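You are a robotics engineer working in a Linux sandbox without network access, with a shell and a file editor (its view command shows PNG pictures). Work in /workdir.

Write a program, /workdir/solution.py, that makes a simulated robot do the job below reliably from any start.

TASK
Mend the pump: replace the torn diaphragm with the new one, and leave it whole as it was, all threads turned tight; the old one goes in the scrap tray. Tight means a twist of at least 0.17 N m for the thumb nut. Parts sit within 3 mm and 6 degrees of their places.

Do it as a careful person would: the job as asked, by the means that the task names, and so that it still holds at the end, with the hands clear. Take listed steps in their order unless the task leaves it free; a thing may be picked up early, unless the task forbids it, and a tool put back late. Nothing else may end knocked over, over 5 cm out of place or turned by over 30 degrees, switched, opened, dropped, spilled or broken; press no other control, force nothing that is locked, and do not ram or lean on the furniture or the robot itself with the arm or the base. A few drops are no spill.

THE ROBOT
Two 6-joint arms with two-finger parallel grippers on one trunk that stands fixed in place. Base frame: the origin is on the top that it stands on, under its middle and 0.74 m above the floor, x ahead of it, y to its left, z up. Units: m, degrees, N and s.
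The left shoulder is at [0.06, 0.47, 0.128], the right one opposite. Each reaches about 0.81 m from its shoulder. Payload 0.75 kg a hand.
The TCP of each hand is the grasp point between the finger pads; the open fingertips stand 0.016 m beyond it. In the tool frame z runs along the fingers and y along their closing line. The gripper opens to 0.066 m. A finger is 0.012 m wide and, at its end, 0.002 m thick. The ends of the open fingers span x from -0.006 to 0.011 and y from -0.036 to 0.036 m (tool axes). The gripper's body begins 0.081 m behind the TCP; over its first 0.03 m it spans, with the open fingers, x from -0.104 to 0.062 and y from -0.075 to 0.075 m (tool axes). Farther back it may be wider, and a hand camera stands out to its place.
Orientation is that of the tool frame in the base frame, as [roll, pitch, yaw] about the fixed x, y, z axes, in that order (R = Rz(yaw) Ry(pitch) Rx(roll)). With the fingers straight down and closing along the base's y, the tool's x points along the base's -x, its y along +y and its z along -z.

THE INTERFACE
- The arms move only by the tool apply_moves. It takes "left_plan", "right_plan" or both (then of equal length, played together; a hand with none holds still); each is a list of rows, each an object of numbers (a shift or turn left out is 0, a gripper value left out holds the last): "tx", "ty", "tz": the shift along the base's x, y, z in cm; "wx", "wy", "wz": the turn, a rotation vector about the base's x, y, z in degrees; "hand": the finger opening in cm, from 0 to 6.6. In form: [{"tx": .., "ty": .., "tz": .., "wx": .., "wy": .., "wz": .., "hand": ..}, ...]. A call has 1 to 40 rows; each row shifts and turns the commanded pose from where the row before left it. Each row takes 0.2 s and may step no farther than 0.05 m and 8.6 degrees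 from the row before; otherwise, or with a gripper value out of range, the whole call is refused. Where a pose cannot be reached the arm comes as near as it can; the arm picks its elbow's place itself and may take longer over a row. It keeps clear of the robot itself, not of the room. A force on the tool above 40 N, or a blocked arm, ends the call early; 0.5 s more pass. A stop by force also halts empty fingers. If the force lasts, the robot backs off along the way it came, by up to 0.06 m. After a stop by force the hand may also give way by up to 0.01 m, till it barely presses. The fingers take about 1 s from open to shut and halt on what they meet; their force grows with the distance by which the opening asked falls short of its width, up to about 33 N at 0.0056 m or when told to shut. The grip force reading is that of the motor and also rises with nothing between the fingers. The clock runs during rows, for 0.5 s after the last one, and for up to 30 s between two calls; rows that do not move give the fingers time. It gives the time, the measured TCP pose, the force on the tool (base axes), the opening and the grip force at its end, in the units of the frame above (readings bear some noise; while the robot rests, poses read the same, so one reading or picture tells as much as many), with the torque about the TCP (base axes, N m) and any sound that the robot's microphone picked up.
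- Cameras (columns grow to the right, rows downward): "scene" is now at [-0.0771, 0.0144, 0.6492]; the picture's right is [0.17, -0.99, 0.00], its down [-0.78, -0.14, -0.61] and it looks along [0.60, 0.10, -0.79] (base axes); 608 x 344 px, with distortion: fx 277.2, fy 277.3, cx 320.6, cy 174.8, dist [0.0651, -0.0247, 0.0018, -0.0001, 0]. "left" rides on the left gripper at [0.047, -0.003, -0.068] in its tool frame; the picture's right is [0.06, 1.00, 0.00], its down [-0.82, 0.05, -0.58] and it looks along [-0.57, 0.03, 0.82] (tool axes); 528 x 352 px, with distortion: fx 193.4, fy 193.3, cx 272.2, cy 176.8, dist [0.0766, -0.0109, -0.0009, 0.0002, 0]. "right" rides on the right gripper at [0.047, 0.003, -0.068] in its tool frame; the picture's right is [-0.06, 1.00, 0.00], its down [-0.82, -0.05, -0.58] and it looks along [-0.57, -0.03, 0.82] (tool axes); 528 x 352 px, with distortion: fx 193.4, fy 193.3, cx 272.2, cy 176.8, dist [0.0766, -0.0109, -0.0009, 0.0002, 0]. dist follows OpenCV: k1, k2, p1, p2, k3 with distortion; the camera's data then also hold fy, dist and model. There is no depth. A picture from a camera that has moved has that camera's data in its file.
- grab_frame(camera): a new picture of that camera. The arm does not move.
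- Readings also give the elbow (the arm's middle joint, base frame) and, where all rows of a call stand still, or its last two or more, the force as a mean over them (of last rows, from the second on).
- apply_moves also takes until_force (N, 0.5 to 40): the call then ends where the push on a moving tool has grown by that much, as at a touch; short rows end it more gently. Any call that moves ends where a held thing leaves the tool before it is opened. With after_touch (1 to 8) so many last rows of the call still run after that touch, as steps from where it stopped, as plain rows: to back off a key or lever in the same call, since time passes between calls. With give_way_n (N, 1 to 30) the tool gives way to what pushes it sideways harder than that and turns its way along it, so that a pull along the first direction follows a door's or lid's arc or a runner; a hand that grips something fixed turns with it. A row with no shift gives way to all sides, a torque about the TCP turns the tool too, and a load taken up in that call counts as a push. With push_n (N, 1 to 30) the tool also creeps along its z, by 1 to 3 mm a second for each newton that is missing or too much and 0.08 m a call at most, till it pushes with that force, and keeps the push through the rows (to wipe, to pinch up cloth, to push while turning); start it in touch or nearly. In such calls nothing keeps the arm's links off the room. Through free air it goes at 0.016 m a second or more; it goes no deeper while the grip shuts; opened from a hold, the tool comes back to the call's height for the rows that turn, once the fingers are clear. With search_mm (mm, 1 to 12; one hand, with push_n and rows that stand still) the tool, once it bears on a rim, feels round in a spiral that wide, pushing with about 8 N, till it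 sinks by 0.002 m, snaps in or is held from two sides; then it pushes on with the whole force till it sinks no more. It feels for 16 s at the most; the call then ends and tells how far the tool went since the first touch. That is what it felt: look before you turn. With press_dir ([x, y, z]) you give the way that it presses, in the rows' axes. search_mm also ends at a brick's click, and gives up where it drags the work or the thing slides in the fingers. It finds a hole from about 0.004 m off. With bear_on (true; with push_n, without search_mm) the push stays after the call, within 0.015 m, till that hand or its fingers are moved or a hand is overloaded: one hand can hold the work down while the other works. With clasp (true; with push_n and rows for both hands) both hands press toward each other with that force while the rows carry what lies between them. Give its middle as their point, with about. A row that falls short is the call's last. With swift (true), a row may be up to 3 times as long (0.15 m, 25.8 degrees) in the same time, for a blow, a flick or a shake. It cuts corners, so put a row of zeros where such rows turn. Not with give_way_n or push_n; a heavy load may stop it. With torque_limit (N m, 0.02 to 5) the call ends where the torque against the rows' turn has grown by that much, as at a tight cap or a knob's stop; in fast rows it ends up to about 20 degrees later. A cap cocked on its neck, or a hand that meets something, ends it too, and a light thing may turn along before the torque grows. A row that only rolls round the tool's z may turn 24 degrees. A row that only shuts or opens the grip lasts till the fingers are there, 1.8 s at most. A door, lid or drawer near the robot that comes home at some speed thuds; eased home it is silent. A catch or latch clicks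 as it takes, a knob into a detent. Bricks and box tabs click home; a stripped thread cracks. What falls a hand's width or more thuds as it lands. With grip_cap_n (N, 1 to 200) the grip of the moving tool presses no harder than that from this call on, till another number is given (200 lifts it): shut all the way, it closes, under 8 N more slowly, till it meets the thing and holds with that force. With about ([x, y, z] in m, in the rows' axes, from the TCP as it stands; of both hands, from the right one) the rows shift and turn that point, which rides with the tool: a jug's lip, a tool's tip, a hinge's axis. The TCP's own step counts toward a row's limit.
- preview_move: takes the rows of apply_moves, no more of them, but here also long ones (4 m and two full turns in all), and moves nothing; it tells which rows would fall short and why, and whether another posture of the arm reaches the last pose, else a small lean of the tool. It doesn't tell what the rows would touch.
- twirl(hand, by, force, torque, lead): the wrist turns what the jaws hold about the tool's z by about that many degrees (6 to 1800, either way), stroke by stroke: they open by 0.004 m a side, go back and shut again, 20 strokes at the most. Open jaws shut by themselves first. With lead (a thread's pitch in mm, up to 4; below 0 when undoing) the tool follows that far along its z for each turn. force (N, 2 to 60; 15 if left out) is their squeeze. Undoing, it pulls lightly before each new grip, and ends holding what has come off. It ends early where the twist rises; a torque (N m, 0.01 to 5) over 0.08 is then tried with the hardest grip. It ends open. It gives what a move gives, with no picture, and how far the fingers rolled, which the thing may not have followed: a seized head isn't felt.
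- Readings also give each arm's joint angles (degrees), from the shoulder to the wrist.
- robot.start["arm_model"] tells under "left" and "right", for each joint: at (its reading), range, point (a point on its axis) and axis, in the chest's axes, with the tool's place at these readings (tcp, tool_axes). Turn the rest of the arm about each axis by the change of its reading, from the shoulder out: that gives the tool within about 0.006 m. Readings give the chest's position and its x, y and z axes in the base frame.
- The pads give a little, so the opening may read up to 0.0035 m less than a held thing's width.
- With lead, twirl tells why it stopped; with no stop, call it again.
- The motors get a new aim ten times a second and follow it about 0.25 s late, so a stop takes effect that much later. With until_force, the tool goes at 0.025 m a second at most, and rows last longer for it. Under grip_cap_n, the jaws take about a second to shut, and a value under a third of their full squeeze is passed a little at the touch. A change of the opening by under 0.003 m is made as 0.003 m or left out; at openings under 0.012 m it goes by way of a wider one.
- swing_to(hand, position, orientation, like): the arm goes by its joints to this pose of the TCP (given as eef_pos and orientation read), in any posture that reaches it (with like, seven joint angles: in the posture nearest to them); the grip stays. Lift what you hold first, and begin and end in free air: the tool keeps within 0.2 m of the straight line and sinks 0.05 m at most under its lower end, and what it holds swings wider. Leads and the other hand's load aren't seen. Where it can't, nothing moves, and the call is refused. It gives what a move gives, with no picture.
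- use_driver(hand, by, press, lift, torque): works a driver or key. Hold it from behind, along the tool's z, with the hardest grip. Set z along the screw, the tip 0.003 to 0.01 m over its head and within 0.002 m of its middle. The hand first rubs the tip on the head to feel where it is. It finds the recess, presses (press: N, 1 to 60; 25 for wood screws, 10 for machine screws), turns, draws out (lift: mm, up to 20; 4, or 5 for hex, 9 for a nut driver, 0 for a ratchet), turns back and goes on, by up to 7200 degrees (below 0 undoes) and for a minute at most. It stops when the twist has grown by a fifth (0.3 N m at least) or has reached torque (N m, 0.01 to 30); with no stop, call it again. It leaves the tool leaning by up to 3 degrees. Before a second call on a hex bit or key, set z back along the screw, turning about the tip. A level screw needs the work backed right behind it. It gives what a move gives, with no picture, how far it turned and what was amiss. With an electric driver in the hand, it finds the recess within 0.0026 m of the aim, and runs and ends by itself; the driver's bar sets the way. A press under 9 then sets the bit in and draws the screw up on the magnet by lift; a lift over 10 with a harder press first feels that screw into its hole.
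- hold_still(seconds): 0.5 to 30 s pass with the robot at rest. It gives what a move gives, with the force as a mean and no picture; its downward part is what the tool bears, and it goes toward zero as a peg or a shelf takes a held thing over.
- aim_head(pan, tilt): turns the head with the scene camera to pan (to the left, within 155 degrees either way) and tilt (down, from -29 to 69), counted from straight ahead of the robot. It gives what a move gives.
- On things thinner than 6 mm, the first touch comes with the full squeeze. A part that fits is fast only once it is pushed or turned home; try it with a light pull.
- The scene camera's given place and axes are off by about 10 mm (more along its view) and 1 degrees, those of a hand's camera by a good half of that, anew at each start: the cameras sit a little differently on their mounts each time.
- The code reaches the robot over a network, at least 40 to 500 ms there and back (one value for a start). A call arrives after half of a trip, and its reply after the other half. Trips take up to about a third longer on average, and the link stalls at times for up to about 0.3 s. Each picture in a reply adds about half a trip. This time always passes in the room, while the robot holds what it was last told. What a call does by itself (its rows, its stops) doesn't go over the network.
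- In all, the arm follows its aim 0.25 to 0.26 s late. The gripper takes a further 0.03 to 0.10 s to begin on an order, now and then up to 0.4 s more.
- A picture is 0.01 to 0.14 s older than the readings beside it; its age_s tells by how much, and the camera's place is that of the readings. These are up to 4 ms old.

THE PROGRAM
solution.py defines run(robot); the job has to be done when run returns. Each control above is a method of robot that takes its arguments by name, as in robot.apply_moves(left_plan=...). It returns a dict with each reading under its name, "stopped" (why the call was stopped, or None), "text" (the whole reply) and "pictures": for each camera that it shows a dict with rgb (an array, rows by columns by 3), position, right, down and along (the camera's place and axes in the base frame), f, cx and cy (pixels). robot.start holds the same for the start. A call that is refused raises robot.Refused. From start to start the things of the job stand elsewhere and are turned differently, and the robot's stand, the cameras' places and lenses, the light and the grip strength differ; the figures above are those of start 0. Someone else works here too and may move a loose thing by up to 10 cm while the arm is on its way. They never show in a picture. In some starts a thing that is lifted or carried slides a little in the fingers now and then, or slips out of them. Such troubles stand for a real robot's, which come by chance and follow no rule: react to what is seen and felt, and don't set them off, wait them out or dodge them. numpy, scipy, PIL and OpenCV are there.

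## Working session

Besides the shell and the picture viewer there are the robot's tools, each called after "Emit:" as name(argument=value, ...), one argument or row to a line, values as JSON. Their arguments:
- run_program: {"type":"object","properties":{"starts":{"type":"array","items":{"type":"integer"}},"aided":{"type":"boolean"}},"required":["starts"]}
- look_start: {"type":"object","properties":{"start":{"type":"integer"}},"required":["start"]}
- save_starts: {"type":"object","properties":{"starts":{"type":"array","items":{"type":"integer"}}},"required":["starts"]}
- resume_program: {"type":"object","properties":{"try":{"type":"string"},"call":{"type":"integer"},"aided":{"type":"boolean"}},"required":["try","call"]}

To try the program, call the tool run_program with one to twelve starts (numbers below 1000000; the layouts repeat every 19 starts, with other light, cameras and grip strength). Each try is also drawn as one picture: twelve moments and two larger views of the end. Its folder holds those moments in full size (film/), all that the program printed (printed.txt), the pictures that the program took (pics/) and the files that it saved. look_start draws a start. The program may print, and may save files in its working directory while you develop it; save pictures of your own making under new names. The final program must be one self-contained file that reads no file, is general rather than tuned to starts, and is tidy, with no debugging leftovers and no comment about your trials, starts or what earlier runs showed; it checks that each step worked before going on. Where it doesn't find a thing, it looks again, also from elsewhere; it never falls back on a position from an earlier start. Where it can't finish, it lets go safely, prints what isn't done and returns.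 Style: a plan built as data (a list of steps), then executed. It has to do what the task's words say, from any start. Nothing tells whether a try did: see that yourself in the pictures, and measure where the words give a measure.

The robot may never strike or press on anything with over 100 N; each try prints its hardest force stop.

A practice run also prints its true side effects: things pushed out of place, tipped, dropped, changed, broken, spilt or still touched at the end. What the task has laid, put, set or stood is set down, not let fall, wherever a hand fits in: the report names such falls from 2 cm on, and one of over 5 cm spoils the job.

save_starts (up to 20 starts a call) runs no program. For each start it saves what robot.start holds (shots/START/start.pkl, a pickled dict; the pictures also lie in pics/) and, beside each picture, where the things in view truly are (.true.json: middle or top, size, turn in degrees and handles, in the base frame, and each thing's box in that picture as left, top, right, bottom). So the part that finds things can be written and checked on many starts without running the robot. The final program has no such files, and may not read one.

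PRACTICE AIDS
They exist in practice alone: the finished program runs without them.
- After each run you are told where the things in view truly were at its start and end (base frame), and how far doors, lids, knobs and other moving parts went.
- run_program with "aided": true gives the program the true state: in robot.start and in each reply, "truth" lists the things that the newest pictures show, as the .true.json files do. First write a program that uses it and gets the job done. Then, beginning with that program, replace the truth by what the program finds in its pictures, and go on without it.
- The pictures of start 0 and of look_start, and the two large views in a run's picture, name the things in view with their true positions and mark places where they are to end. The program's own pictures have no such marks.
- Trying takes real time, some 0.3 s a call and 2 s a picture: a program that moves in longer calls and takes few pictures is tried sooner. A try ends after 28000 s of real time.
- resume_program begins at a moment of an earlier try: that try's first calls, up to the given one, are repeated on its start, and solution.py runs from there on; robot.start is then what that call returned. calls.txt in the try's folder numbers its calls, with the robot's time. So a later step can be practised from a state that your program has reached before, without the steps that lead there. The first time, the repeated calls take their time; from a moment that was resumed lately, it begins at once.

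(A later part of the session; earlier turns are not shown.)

View /workdir/pics/dia_a.png

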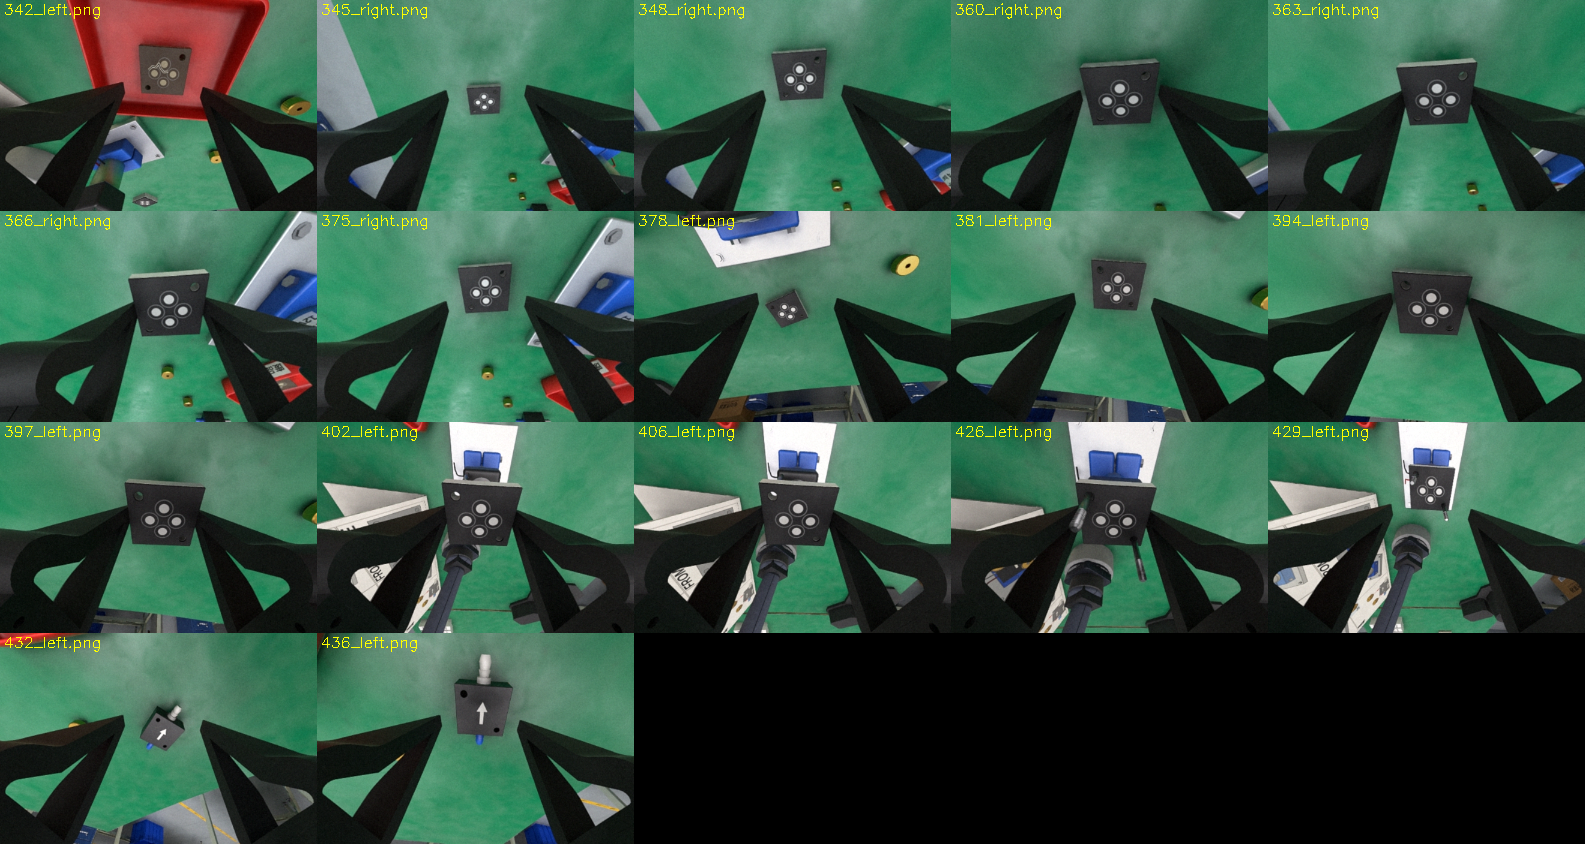

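View /workdir/pics/leaf_a.png

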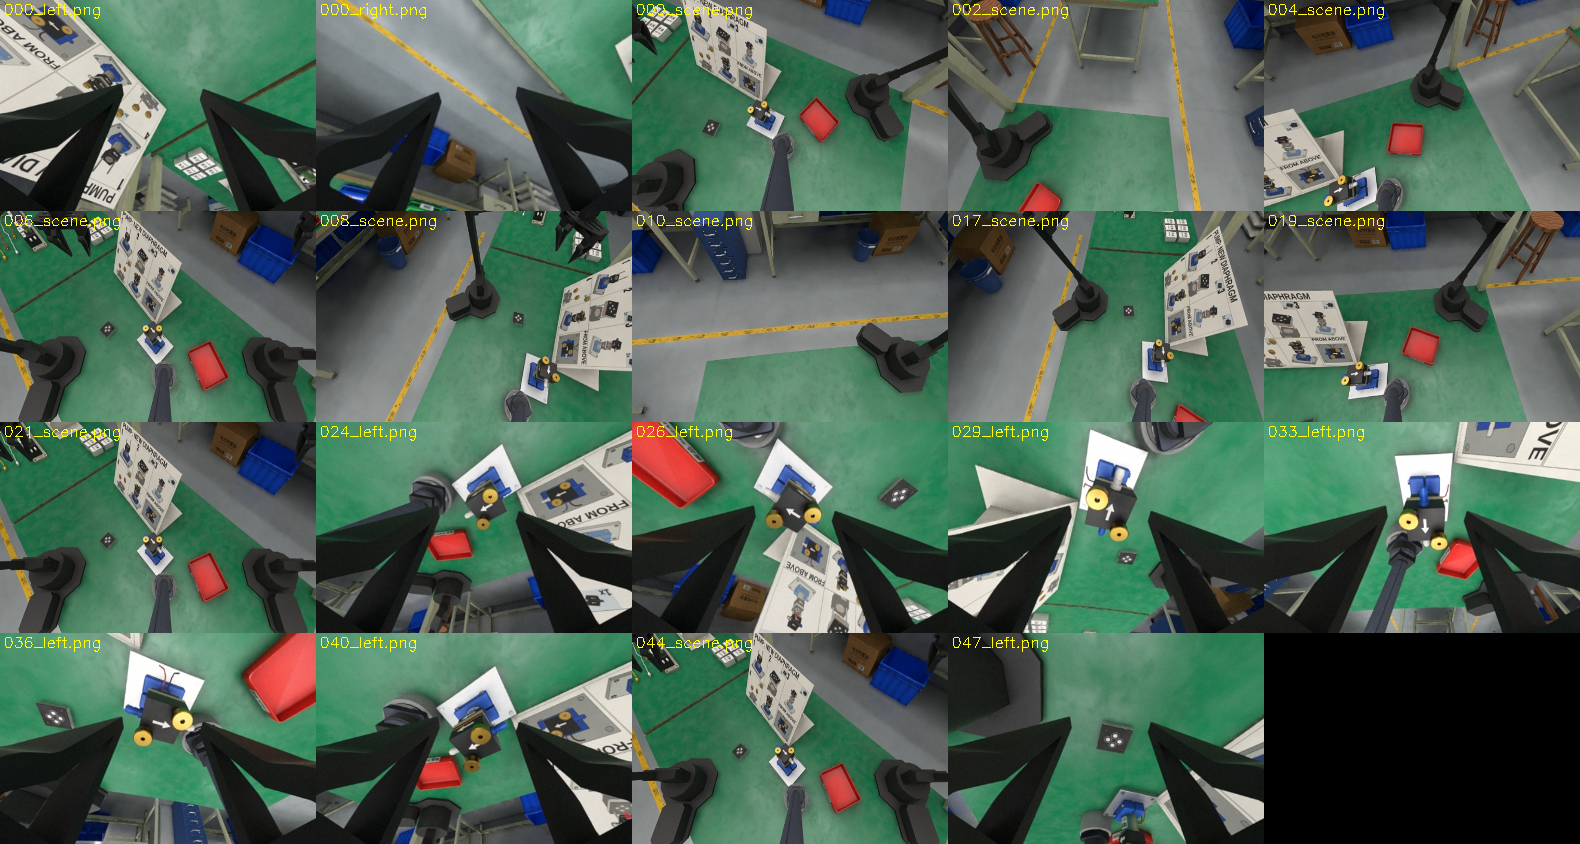

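Emit:
run_program(
  starts=[90211,90212,90213,90214,90215,90216,90217,90218,90219,90220,90221,90222],
)

```text
start 90211: the program ran to its end; ended at 1237 s after 738 calls; force stops 0; side effects: none; picture: runs/058_start90211/film.png
truly, at the start (base frame, m): new diaphragm middle [0.233, -0.119, 0.006], turned -122.0 degrees; valve head middle [0.117, 0.06, 0.124], turned 45.0 degrees; thumb nut middle [0.117, 0.034, 0.146], turned 45.0 degrees; thumb nut middle [0.117, 0.086, 0.146], turned 45.0 degrees; torn diaphragm middle [0.117, 0.06, 0.104], turned 45.0 degrees; mend scrap top [0.383, 0.136, 0.004], turned 68.0 degrees; scrap tray middle [0.383, 0.136, 0.015], turned 68.0 degrees
truly, at the end (base frame, m): new diaphragm middle [0.117, 0.059, 0.104], turned -135.0 degrees; valve head middle [0.117, 0.06, 0.124], turned 45.0 degrees; thumb nut middle [0.117, 0.034, 0.147], turned -43.0 degrees; thumb nut middle [0.117, 0.086, 0.147], turned -51.0 degrees; torn diaphragm middle [0.383, 0.135, 0.01], turned 67.0 degrees; mend scrap top [0.383, 0.136, 0.004], turned 68.0 degrees
put the head back: the head does not lie as it did
The first nut is tight at 0.32 N m.
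The second nut is tight at 0.26 N m.
The pump is mended.

start 90212: the program ran to its end; ended at 1043 s after 660 calls; force stops 0; side effects: none; picture: runs/058_start90212/film.png
truly, at the start (base frame, m): new diaphragm middle [0.237, -0.078, 0.006], turned 163.0 degrees; valve head middle [0.152, 0.095, 0.124], turned 45.0 degrees; thumb nut middle [0.152, 0.069, 0.146], turned 45.0 degrees; thumb nut middle [0.152, 0.122, 0.146], turned 45.0 degrees; torn diaphragm middle [0.152, 0.095, 0.104], turned 45.0 degrees; mend scrap top [0.401, 0.158, 0.004], turned 76.0 degrees; scrap tray middle [0.401, 0.158, 0.015], turned 76.0 degrees
truly, at the end (base frame, m): new diaphragm middle [0.152, 0.095, 0.104], turned -135.0 degrees; valve head middle [0.152, 0.096, 0.124], turned 45.0 degrees; thumb nut middle [0.152, 0.069, 0.147], turned -13.0 degrees; thumb nut middle [0.152, 0.122, 0.147], turned -46.0 degrees; torn diaphragm middle [0.401, 0.158, 0.01], turned 75.0 degrees; mend scrap top [0.401, 0.158, 0.004], turned 76.0 degrees
The first nut is tight at 0.26 N m.
The second nut is tight at 0.25 N m.
The pump is mended.

start 90213: the program ran to its end; ended at 1125 s after 685 calls; force stops 0; side effects: none; picture: runs/058_start90213/film.png
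truly, at the start (base frame, m): new diaphragm middle [0.266, -0.128, 0.006], turned -29.0 degrees; valve head middle [0.152, 0.095, 0.124], turned 45.0 degrees; thumb nut middle [0.152, 0.069, 0.146], turned 45.0 degrees; thumb nut middle [0.152, 0.122, 0.146], turned 45.0 degrees; torn diaphragm middle [0.152, 0.095, 0.104], turned 45.0 degrees; mend scrap top [0.18, 0.277, 0.004], turned 15.0 degrees; scrap tray middle [0.18, 0.277, 0.015], turned 15.0 degrees
truly, at the end (base frame, m): new diaphragm middle [0.152, 0.095, 0.104], turned -135.0 degrees; valve head middle [0.153, 0.095, 0.124], turned 45.0 degrees; thumb nut middle [0.152, 0.069, 0.147], turned -20.0 degrees; thumb nut middle [0.152, 0.122, 0.147], turned -51.0 degrees; torn diaphragm middle [0.179, 0.277, 0.01], turned 16.0 degrees; mend scrap top [0.18, 0.277, 0.004], turned 15.0 degrees; scrap tray middle [0.18, 0.277, 0.015], turned 15.0 degrees
take the first nut off: the first nut slipped out of the fingers
put the head back: the head slipped out of the fingers
The first nut is tight at 0.27 N m.
The second nut is tight at 0.26 N m.
The pump is mended.

start 90214: the program ran to its end; ended at 1251 s after 736 calls; force stops 0; side effects: none; picture: runs/058_start90214/film.png
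truly, at the start (base frame, m): new diaphragm middle [0.284, -0.072, 0.006], turned 11.0 degrees; valve head middle [0.152, 0.095, 0.124], turned 45.0 degrees; thumb nut middle [0.152, 0.069, 0.146], turned 45.0 degrees; thumb nut middle [0.152, 0.122, 0.146], turned 45.0 degrees; torn diaphragm middle [0.152, 0.095, 0.104], turned 45.0 degrees; mend scrap top [0.365, 0.251, 0.004], turned 26.0 degrees; scrap tray middle [0.365, 0.251, 0.015], turned 26.0 degrees
truly, at the end (base frame, m): new diaphragm middle [0.152, 0.095, 0.104], turned -135.0 degrees; valve head middle [0.152, 0.095, 0.124], turned 45.0 degrees; thumb nut middle [0.152, 0.069, 0.146], turned -12.0 degrees; thumb nut middle [0.152, 0.122, 0.146], turned -73.0 degrees; torn diaphragm middle [0.363, 0.25, 0.01], turned 28.0 degrees; mend scrap top [0.365, 0.251, 0.004], turned 26.0 degrees; scrap tray middle [0.365, 0.251, 0.015], turned 26.0 degrees
The first nut is tight at 0.27 N m.
The second nut is tight at 0.26 N m.
The pump is mended.

start 90215: the program ran to its end; ended at 1377 s after 733 calls; force stops 0; side effects: none; picture: runs/058_start90215/film.png
truly, at the start (base frame, m): new diaphragm middle [0.104, 0.146, 0.006], turned 156.0 degrees; valve head middle [0.131, 0.046, 0.124], turned -135.0 degrees; thumb nut middle [0.131, 0.072, 0.146], turned -135.0 degrees; thumb nut middle [0.131, 0.02, 0.146], turned -135.0 degrees; torn diaphragm middle [0.131, 0.046, 0.104], turned -135.0 degrees; mend scrap top [0.084, -0.127, 0.004], turned -164.0 degrees; repair leaflet middle [0.441, 0.163, 0.133], turned -149.0 degrees; scrap tray middle [0.084, -0.127, 0.015], turned -164.0 degrees
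truly, at the end (base frame, m): new diaphragm middle [0.131, 0.047, 0.104], turned 45.0 degrees; valve head middle [0.131, 0.045, 0.124], turned -135.0 degrees; thumb nut middle [0.131, 0.072, 0.147], turned 137.0 degrees; thumb nut middle [0.131, 0.02, 0.147], turned 115.0 degrees; torn diaphragm middle [0.087, -0.132, 0.01], turned -164.0 degrees; mend scrap top [0.084, -0.127, 0.004], turned -164.0 degrees; repair leaflet middle [0.441, 0.163, 0.133], turned -149.0 degrees
put the torn diaphragm in the scrap tray: the torn diaphragm slipped out of the fingers
put the first nut on and run it down: the first nut does not lie as it did
The first nut is tight at 0.26 N m.
The second nut is tight at 0.27 N m.
The pump is mended.

start 90216: the program ran to its end; ended at 1476 s after 823 calls; force stops 0; side effects: none; picture: runs/058_start90216/film.png
truly, at the start (base frame, m): new diaphragm middle [0.432, -0.063, 0.006], turned 51.0 degrees; valve head middle [0.187, -0.131, 0.124], turned 135.0 degrees; thumb nut middle [0.214, -0.131, 0.146], turned 135.0 degrees; thumb nut middle [0.161, -0.131, 0.146], turned 135.0 degrees; torn diaphragm middle [0.187, -0.131, 0.104], turned 135.0 degrees; mend scrap top [0.138, 0.117, 0.004], turned 171.0 degrees; repair leaflet middle [0.377, -0.473, 0.133], turned 135.0 degrees
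truly, at the end (base frame, m): new diaphragm middle [0.188, -0.131, 0.104], turned -45.0 degrees; valve head middle [0.188, -0.13, 0.124], turned 135.0 degrees; thumb nut middle [0.214, -0.131, 0.147], turned 163.0 degrees; thumb nut middle [0.161, -0.131, 0.147], turned 33.0 degrees; torn diaphragm middle [0.139, 0.114, 0.01], turned -9.0 degrees; mend scrap top [0.138, 0.117, 0.004], turned 171.0 degrees; repair leaflet middle [0.377, -0.473, 0.133], turned 135.0 degrees
put the first nut on and run it down: the first nut does not lie as it did
The first nut is tight at 0.26 N m.
The second nut is tight at 0.28 N m.
The pump is mended.

start 90217: the program ran to its end; ended at 1192 s after 717 calls; force stops 0; side effects: none; picture: runs/058_start90217/film.png
truly, at the start (base frame, m): new diaphragm middle [0.061, 0.242, 0.006], turned -70.0 degrees; valve head middle [0.131, 0.046, 0.124], turned -135.0 degrees; thumb nut middle [0.131, 0.072, 0.146], turned -135.0 degrees; thumb nut middle [0.131, 0.02, 0.146], turned -135.0 degrees; torn diaphragm middle [0.131, 0.046, 0.104], turned -135.0 degrees; mend scrap top [0.06, -0.184, 0.004], turned -103.0 degrees; repair leaflet middle [0.432, 0.177, 0.133], turned -137.0 degrees
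truly, at the end (base frame, m): new diaphragm middle [0.131, 0.045, 0.104], turned -135.0 degrees; valve head middle [0.131, 0.047, 0.124], turned -135.0 degrees; thumb nut middle [0.131, 0.072, 0.147], turned 128.0 degrees; thumb nut middle [0.131, 0.02, 0.147], turned -103.0 degrees; torn diaphragm middle [0.061, -0.186, 0.01], turned 75.0 degrees; mend scrap top [0.06, -0.184, 0.004], turned -103.0 degrees; repair leaflet middle [0.432, 0.177, 0.133], turned -137.0 degrees
put the second nut on and run it down: the second nut does not lie as it did
The first nut is tight at 0.26 N m.
The second nut is tight at 0.25 N m.
The pump is mended.

start 90218: the program ran to its end; ended at 1076 s after 677 calls; force stops 0; side effects: none; picture: runs/058_start90218/film.png
truly, at the start (base frame, m): new diaphragm middle [0.114, -0.035, 0.006], turned 14.0 degrees; valve head middle [0.152, 0.095, 0.124], turned 45.0 degrees; thumb nut middle [0.152, 0.069, 0.146], turned 45.0 degrees; thumb nut middle [0.152, 0.122, 0.146], turned 45.0 degrees; torn diaphragm middle [0.152, 0.095, 0.104], turned 45.0 degrees; mend scrap top [0.263, 0.371, 0.004], turned 71.0 degrees; scrap tray middle [0.263, 0.371, 0.015], turned 71.0 degrees
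truly, at the end (base frame, m): new diaphragm middle [0.152, 0.096, 0.104], turned 45.0 degrees; valve head middle [0.152, 0.096, 0.124], turned 45.0 degrees; thumb nut middle [0.152, 0.069, 0.147], turned -18.0 degrees; thumb nut middle [0.152, 0.122, 0.147], turned -57.0 degrees; torn diaphragm middle [0.26, 0.369, 0.01], turned 70.0 degrees; mend scrap top [0.263, 0.371, 0.004], turned 71.0 degrees; scrap tray middle [0.263, 0.371, 0.015], turned 71.0 degrees
put the head back: the head does not lie as it did
The first nut is tight at 0.26 N m.
The second nut is tight at 0.26 N m.
The pump is mended.

start 90219: the program ran to its end; ended at 1642 s after 861 calls; force stops 0; side effects: none; picture: runs/058_start90219/film.png
truly, at the start (base frame, m): new diaphragm middle [0.295, -0.285, 0.006], turned 62.0 degrees; valve head middle [0.09, -0.075, 0.124], turned 90.0 degrees; thumb nut middle [0.109, -0.093, 0.146], turned 90.0 degrees; thumb nut middle [0.072, -0.056, 0.146], turned 90.0 degrees; torn diaphragm middle [0.09, -0.075, 0.104], turned 90.0 degrees; mend scrap top [0.13, 0.137, 0.004], turned 78.0 degrees
truly, at the end (base frame, m): new diaphragm middle [0.09, -0.074, 0.104], turned 90.0 degrees; valve head middle [0.09, -0.074, 0.124], turned 90.0 degrees; thumb nut middle [0.109, -0.093, 0.147], turned -1.0 degrees; thumb nut middle [0.072, -0.057, 0.147], turned 4.0 degrees; torn diaphragm middle [0.133, 0.135, 0.01], turned 78.0 degrees; mend scrap top [0.13, 0.137, 0.004], turned 78.0 degrees
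fit the new diaphragm: the new diaphragm does not go down to its seat
The first nut is tight at 0.27 N m.
The second nut is tight at 0.26 N m.
The pump is mended.

start 90220: the program ran to its end; ended at 1298 s after 785 calls; force stops 0; side effects: none; picture: runs/058_start90220/film.png
truly, at the start (base frame, m): new diaphragm middle [0.004, 0.13, 0.006], turned -78.0 degrees; valve head middle [0.131, 0.046, 0.124], turned -135.0 degrees; thumb nut middle [0.131, 0.072, 0.146], turned -135.0 degrees; thumb nut middle [0.131, 0.02, 0.146], turned -135.0 degrees; torn diaphragm middle [0.131, 0.046, 0.104], turned -135.0 degrees; mend scrap top [0.051, -0.17, 0.004], turned -160.0 degrees; repair leaflet middle [0.509, 0.125, 0.133], turned -118.0 degrees; scrap tray middle [0.051, -0.17, 0.015], turned -160.0 degrees
truly, at the end (base frame, m): new diaphragm middle [0.131, 0.047, 0.104], turned -135.0 degrees; valve head middle [0.131, 0.047, 0.124], turned -135.0 degrees; thumb nut middle [0.131, 0.072, 0.147], turned 133.0 degrees; thumb nut middle [0.131, 0.02, 0.147], turned 119.0 degrees; torn diaphragm middle [0.051, -0.165, 0.01], turned -71.0 degrees; mend scrap top [0.051, -0.17, 0.004], turned -160.0 degrees
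fit the new diaphragm: the new diaphragm does not sit well in the fingers
The first nut is tight at 0.27 N m.
The second nut is tight at 0.29 N m.
The pump is mended.

start 90221: the program ran to its end; ended at 1251 s after 752 calls; force stops 0; side effects: none; picture: runs/058_start90221/film.png
truly, at the start (base frame, m): new diaphragm middle [0.234, 0.174, 0.006], turned -29.0 degrees; valve head middle [0.152, 0.095, 0.124], turned 45.0 degrees; thumb nut middle [0.152, 0.069, 0.146], turned 45.0 degrees; thumb nut middle [0.152, 0.122, 0.146], turned 45.0 degrees; torn diaphragm middle [0.152, 0.095, 0.104], turned 45.0 degrees; mend scrap top [0.303, 0.307, 0.004], turned 30.0 degrees; scrap tray middle [0.303, 0.307, 0.015], turned 30.0 degrees
truly, at the end (base frame, m): new diaphragm middle [0.152, 0.095, 0.104], turned -135.0 degrees; valve head middle [0.152, 0.096, 0.124], turned 45.0 degrees; thumb nut middle [0.152, 0.069, 0.147], turned -104.0 degrees; thumb nut middle [0.152, 0.122, 0.147], turned -27.0 degrees; torn diaphragm middle [0.303, 0.308, 0.01], turned 120.0 degrees; mend scrap top [0.303, 0.307, 0.004], turned 30.0 degrees; scrap tray middle [0.303, 0.307, 0.015], turned 30.0 degrees
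put the head back: the head does not sit well in the fingers
put the first nut on and run it down: the first nut slipped out of the fingers
The first nut is tight at 0.27 N m.
The second nut is tight at 0.25 N m.
The pump is mended.

start 90222: the program ran to its end; ended at 1216 s after 796 calls; force stops 0; side effects: none; picture: runs/058_start90222/film.png
truly, at the start (base frame, m): new diaphragm middle [0.192, -0.14, 0.006], turned -63.0 degrees; valve head middle [0.152, 0.095, 0.124], turned 45.0 degrees; thumb nut middle [0.152, 0.069, 0.146], turned 45.0 degrees; thumb nut middle [0.152, 0.122, 0.146], turned 45.0 degrees; torn diaphragm middle [0.152, 0.095, 0.104], turned 45.0 degrees; mend scrap top [0.351, 0.267, 0.004], turned 18.0 degrees; scrap tray middle [0.351, 0.267, 0.015], turned 18.0 degrees
truly, at the end (base frame, m): new diaphragm middle [0.152, 0.095, 0.104], turned -135.0 degrees; valve head middle [0.152, 0.096, 0.124], turned 45.0 degrees; thumb nut middle [0.152, 0.069, 0.147], turned -17.0 degrees; thumb nut middle [0.152, 0.122, 0.147], turned 5.0 degrees; torn diaphragm middle [0.351, 0.266, 0.01], turned 18.0 degrees; mend scrap top [0.351, 0.267, 0.004], turned 18.0 degrees; scrap tray middle [0.351, 0.267, 0.015], turned 18.0 degrees
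The first nut is tight at 0.27 N m.
The second nut is tight at 0.32 N m.
The pump is mended.
```

```bash
cd /workdir && cmp solution.py runs/058_start90222/solution.py && cmp solution.py runs/056_start700/solution.py && echo same-file && cat runs/05[678]_start*/printed.txt | sed -E 's/^[^:]*: //; s/the (first nut|second nut|head|torn diaphragm|new diaphragm) //; s/at 0\.[0-9]+ N m//' | sort | uniq -c; echo tries with slips: $(grep -l slipped runs/05[678]_start*/printed.txt | wc -l); grep -h -o "at 0\.[0-9]*" runs/05[678]_start*/printed.txt | sort | sed -n '1p;$p'; grep -n -E "^(import|from) " solution.py; tail -15 solution.py
```

```text
same-file
     35 The first nut is tight .
     35 The pump is mended.
     35 The second nut is tight .
      2 does not go down to its seat
      7 does not lie as it did
      2 does not sit well in the fingers
     14 slipped out of the fingers
      1 the tray has been moved
tries with slips: 9
at 0.25
at 0.35
6:from collections import namedtuple
7:from copy import copy
8:from functools import cached_property
9:from itertools import groupby, islice, product
11:import cv2
12:import numpy as np
13:from scipy.sparse.csgraph import dijkstra
14:from scipy.spatial.transform import Rotation
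            print(f"{step.words}: {trouble}")
            troubled = True
    return False


def run(robot):
    job = Job(robot)
    plan = make_plan(job)
    for index, step in enumerate(plan):
        if not carry_out(job, step):
            for last in (Step("set down what is held", job.empty_hands), plan[-1]):
                carry_out(job, last, troubled=True)
            print("Not done:", "; ".join(left.words for left in plan[index:]))
            return
    print("The pump is mended.")
```

View /workdir/runs/058_start90221/film.png

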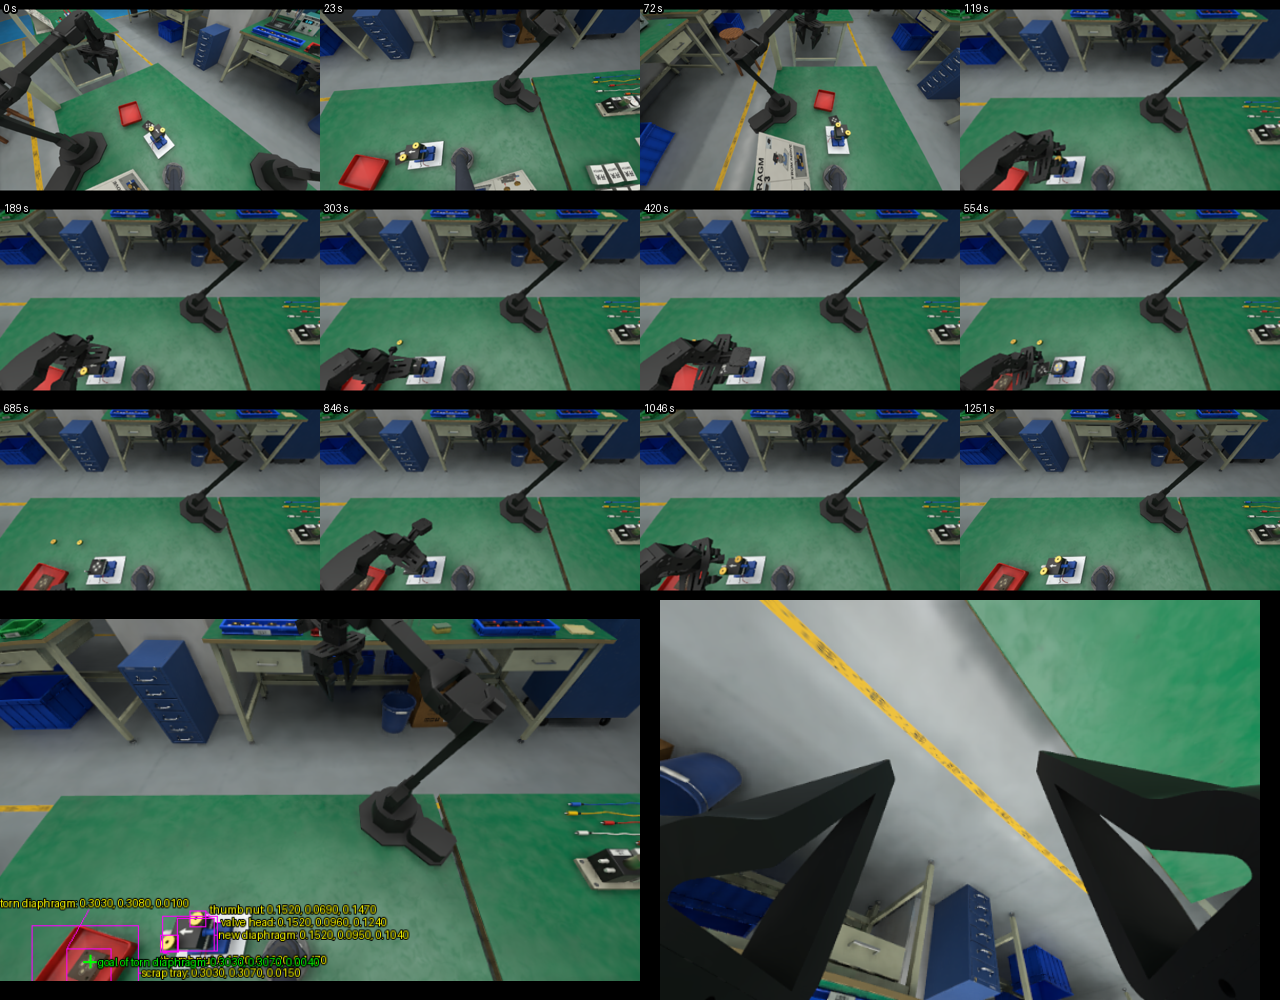

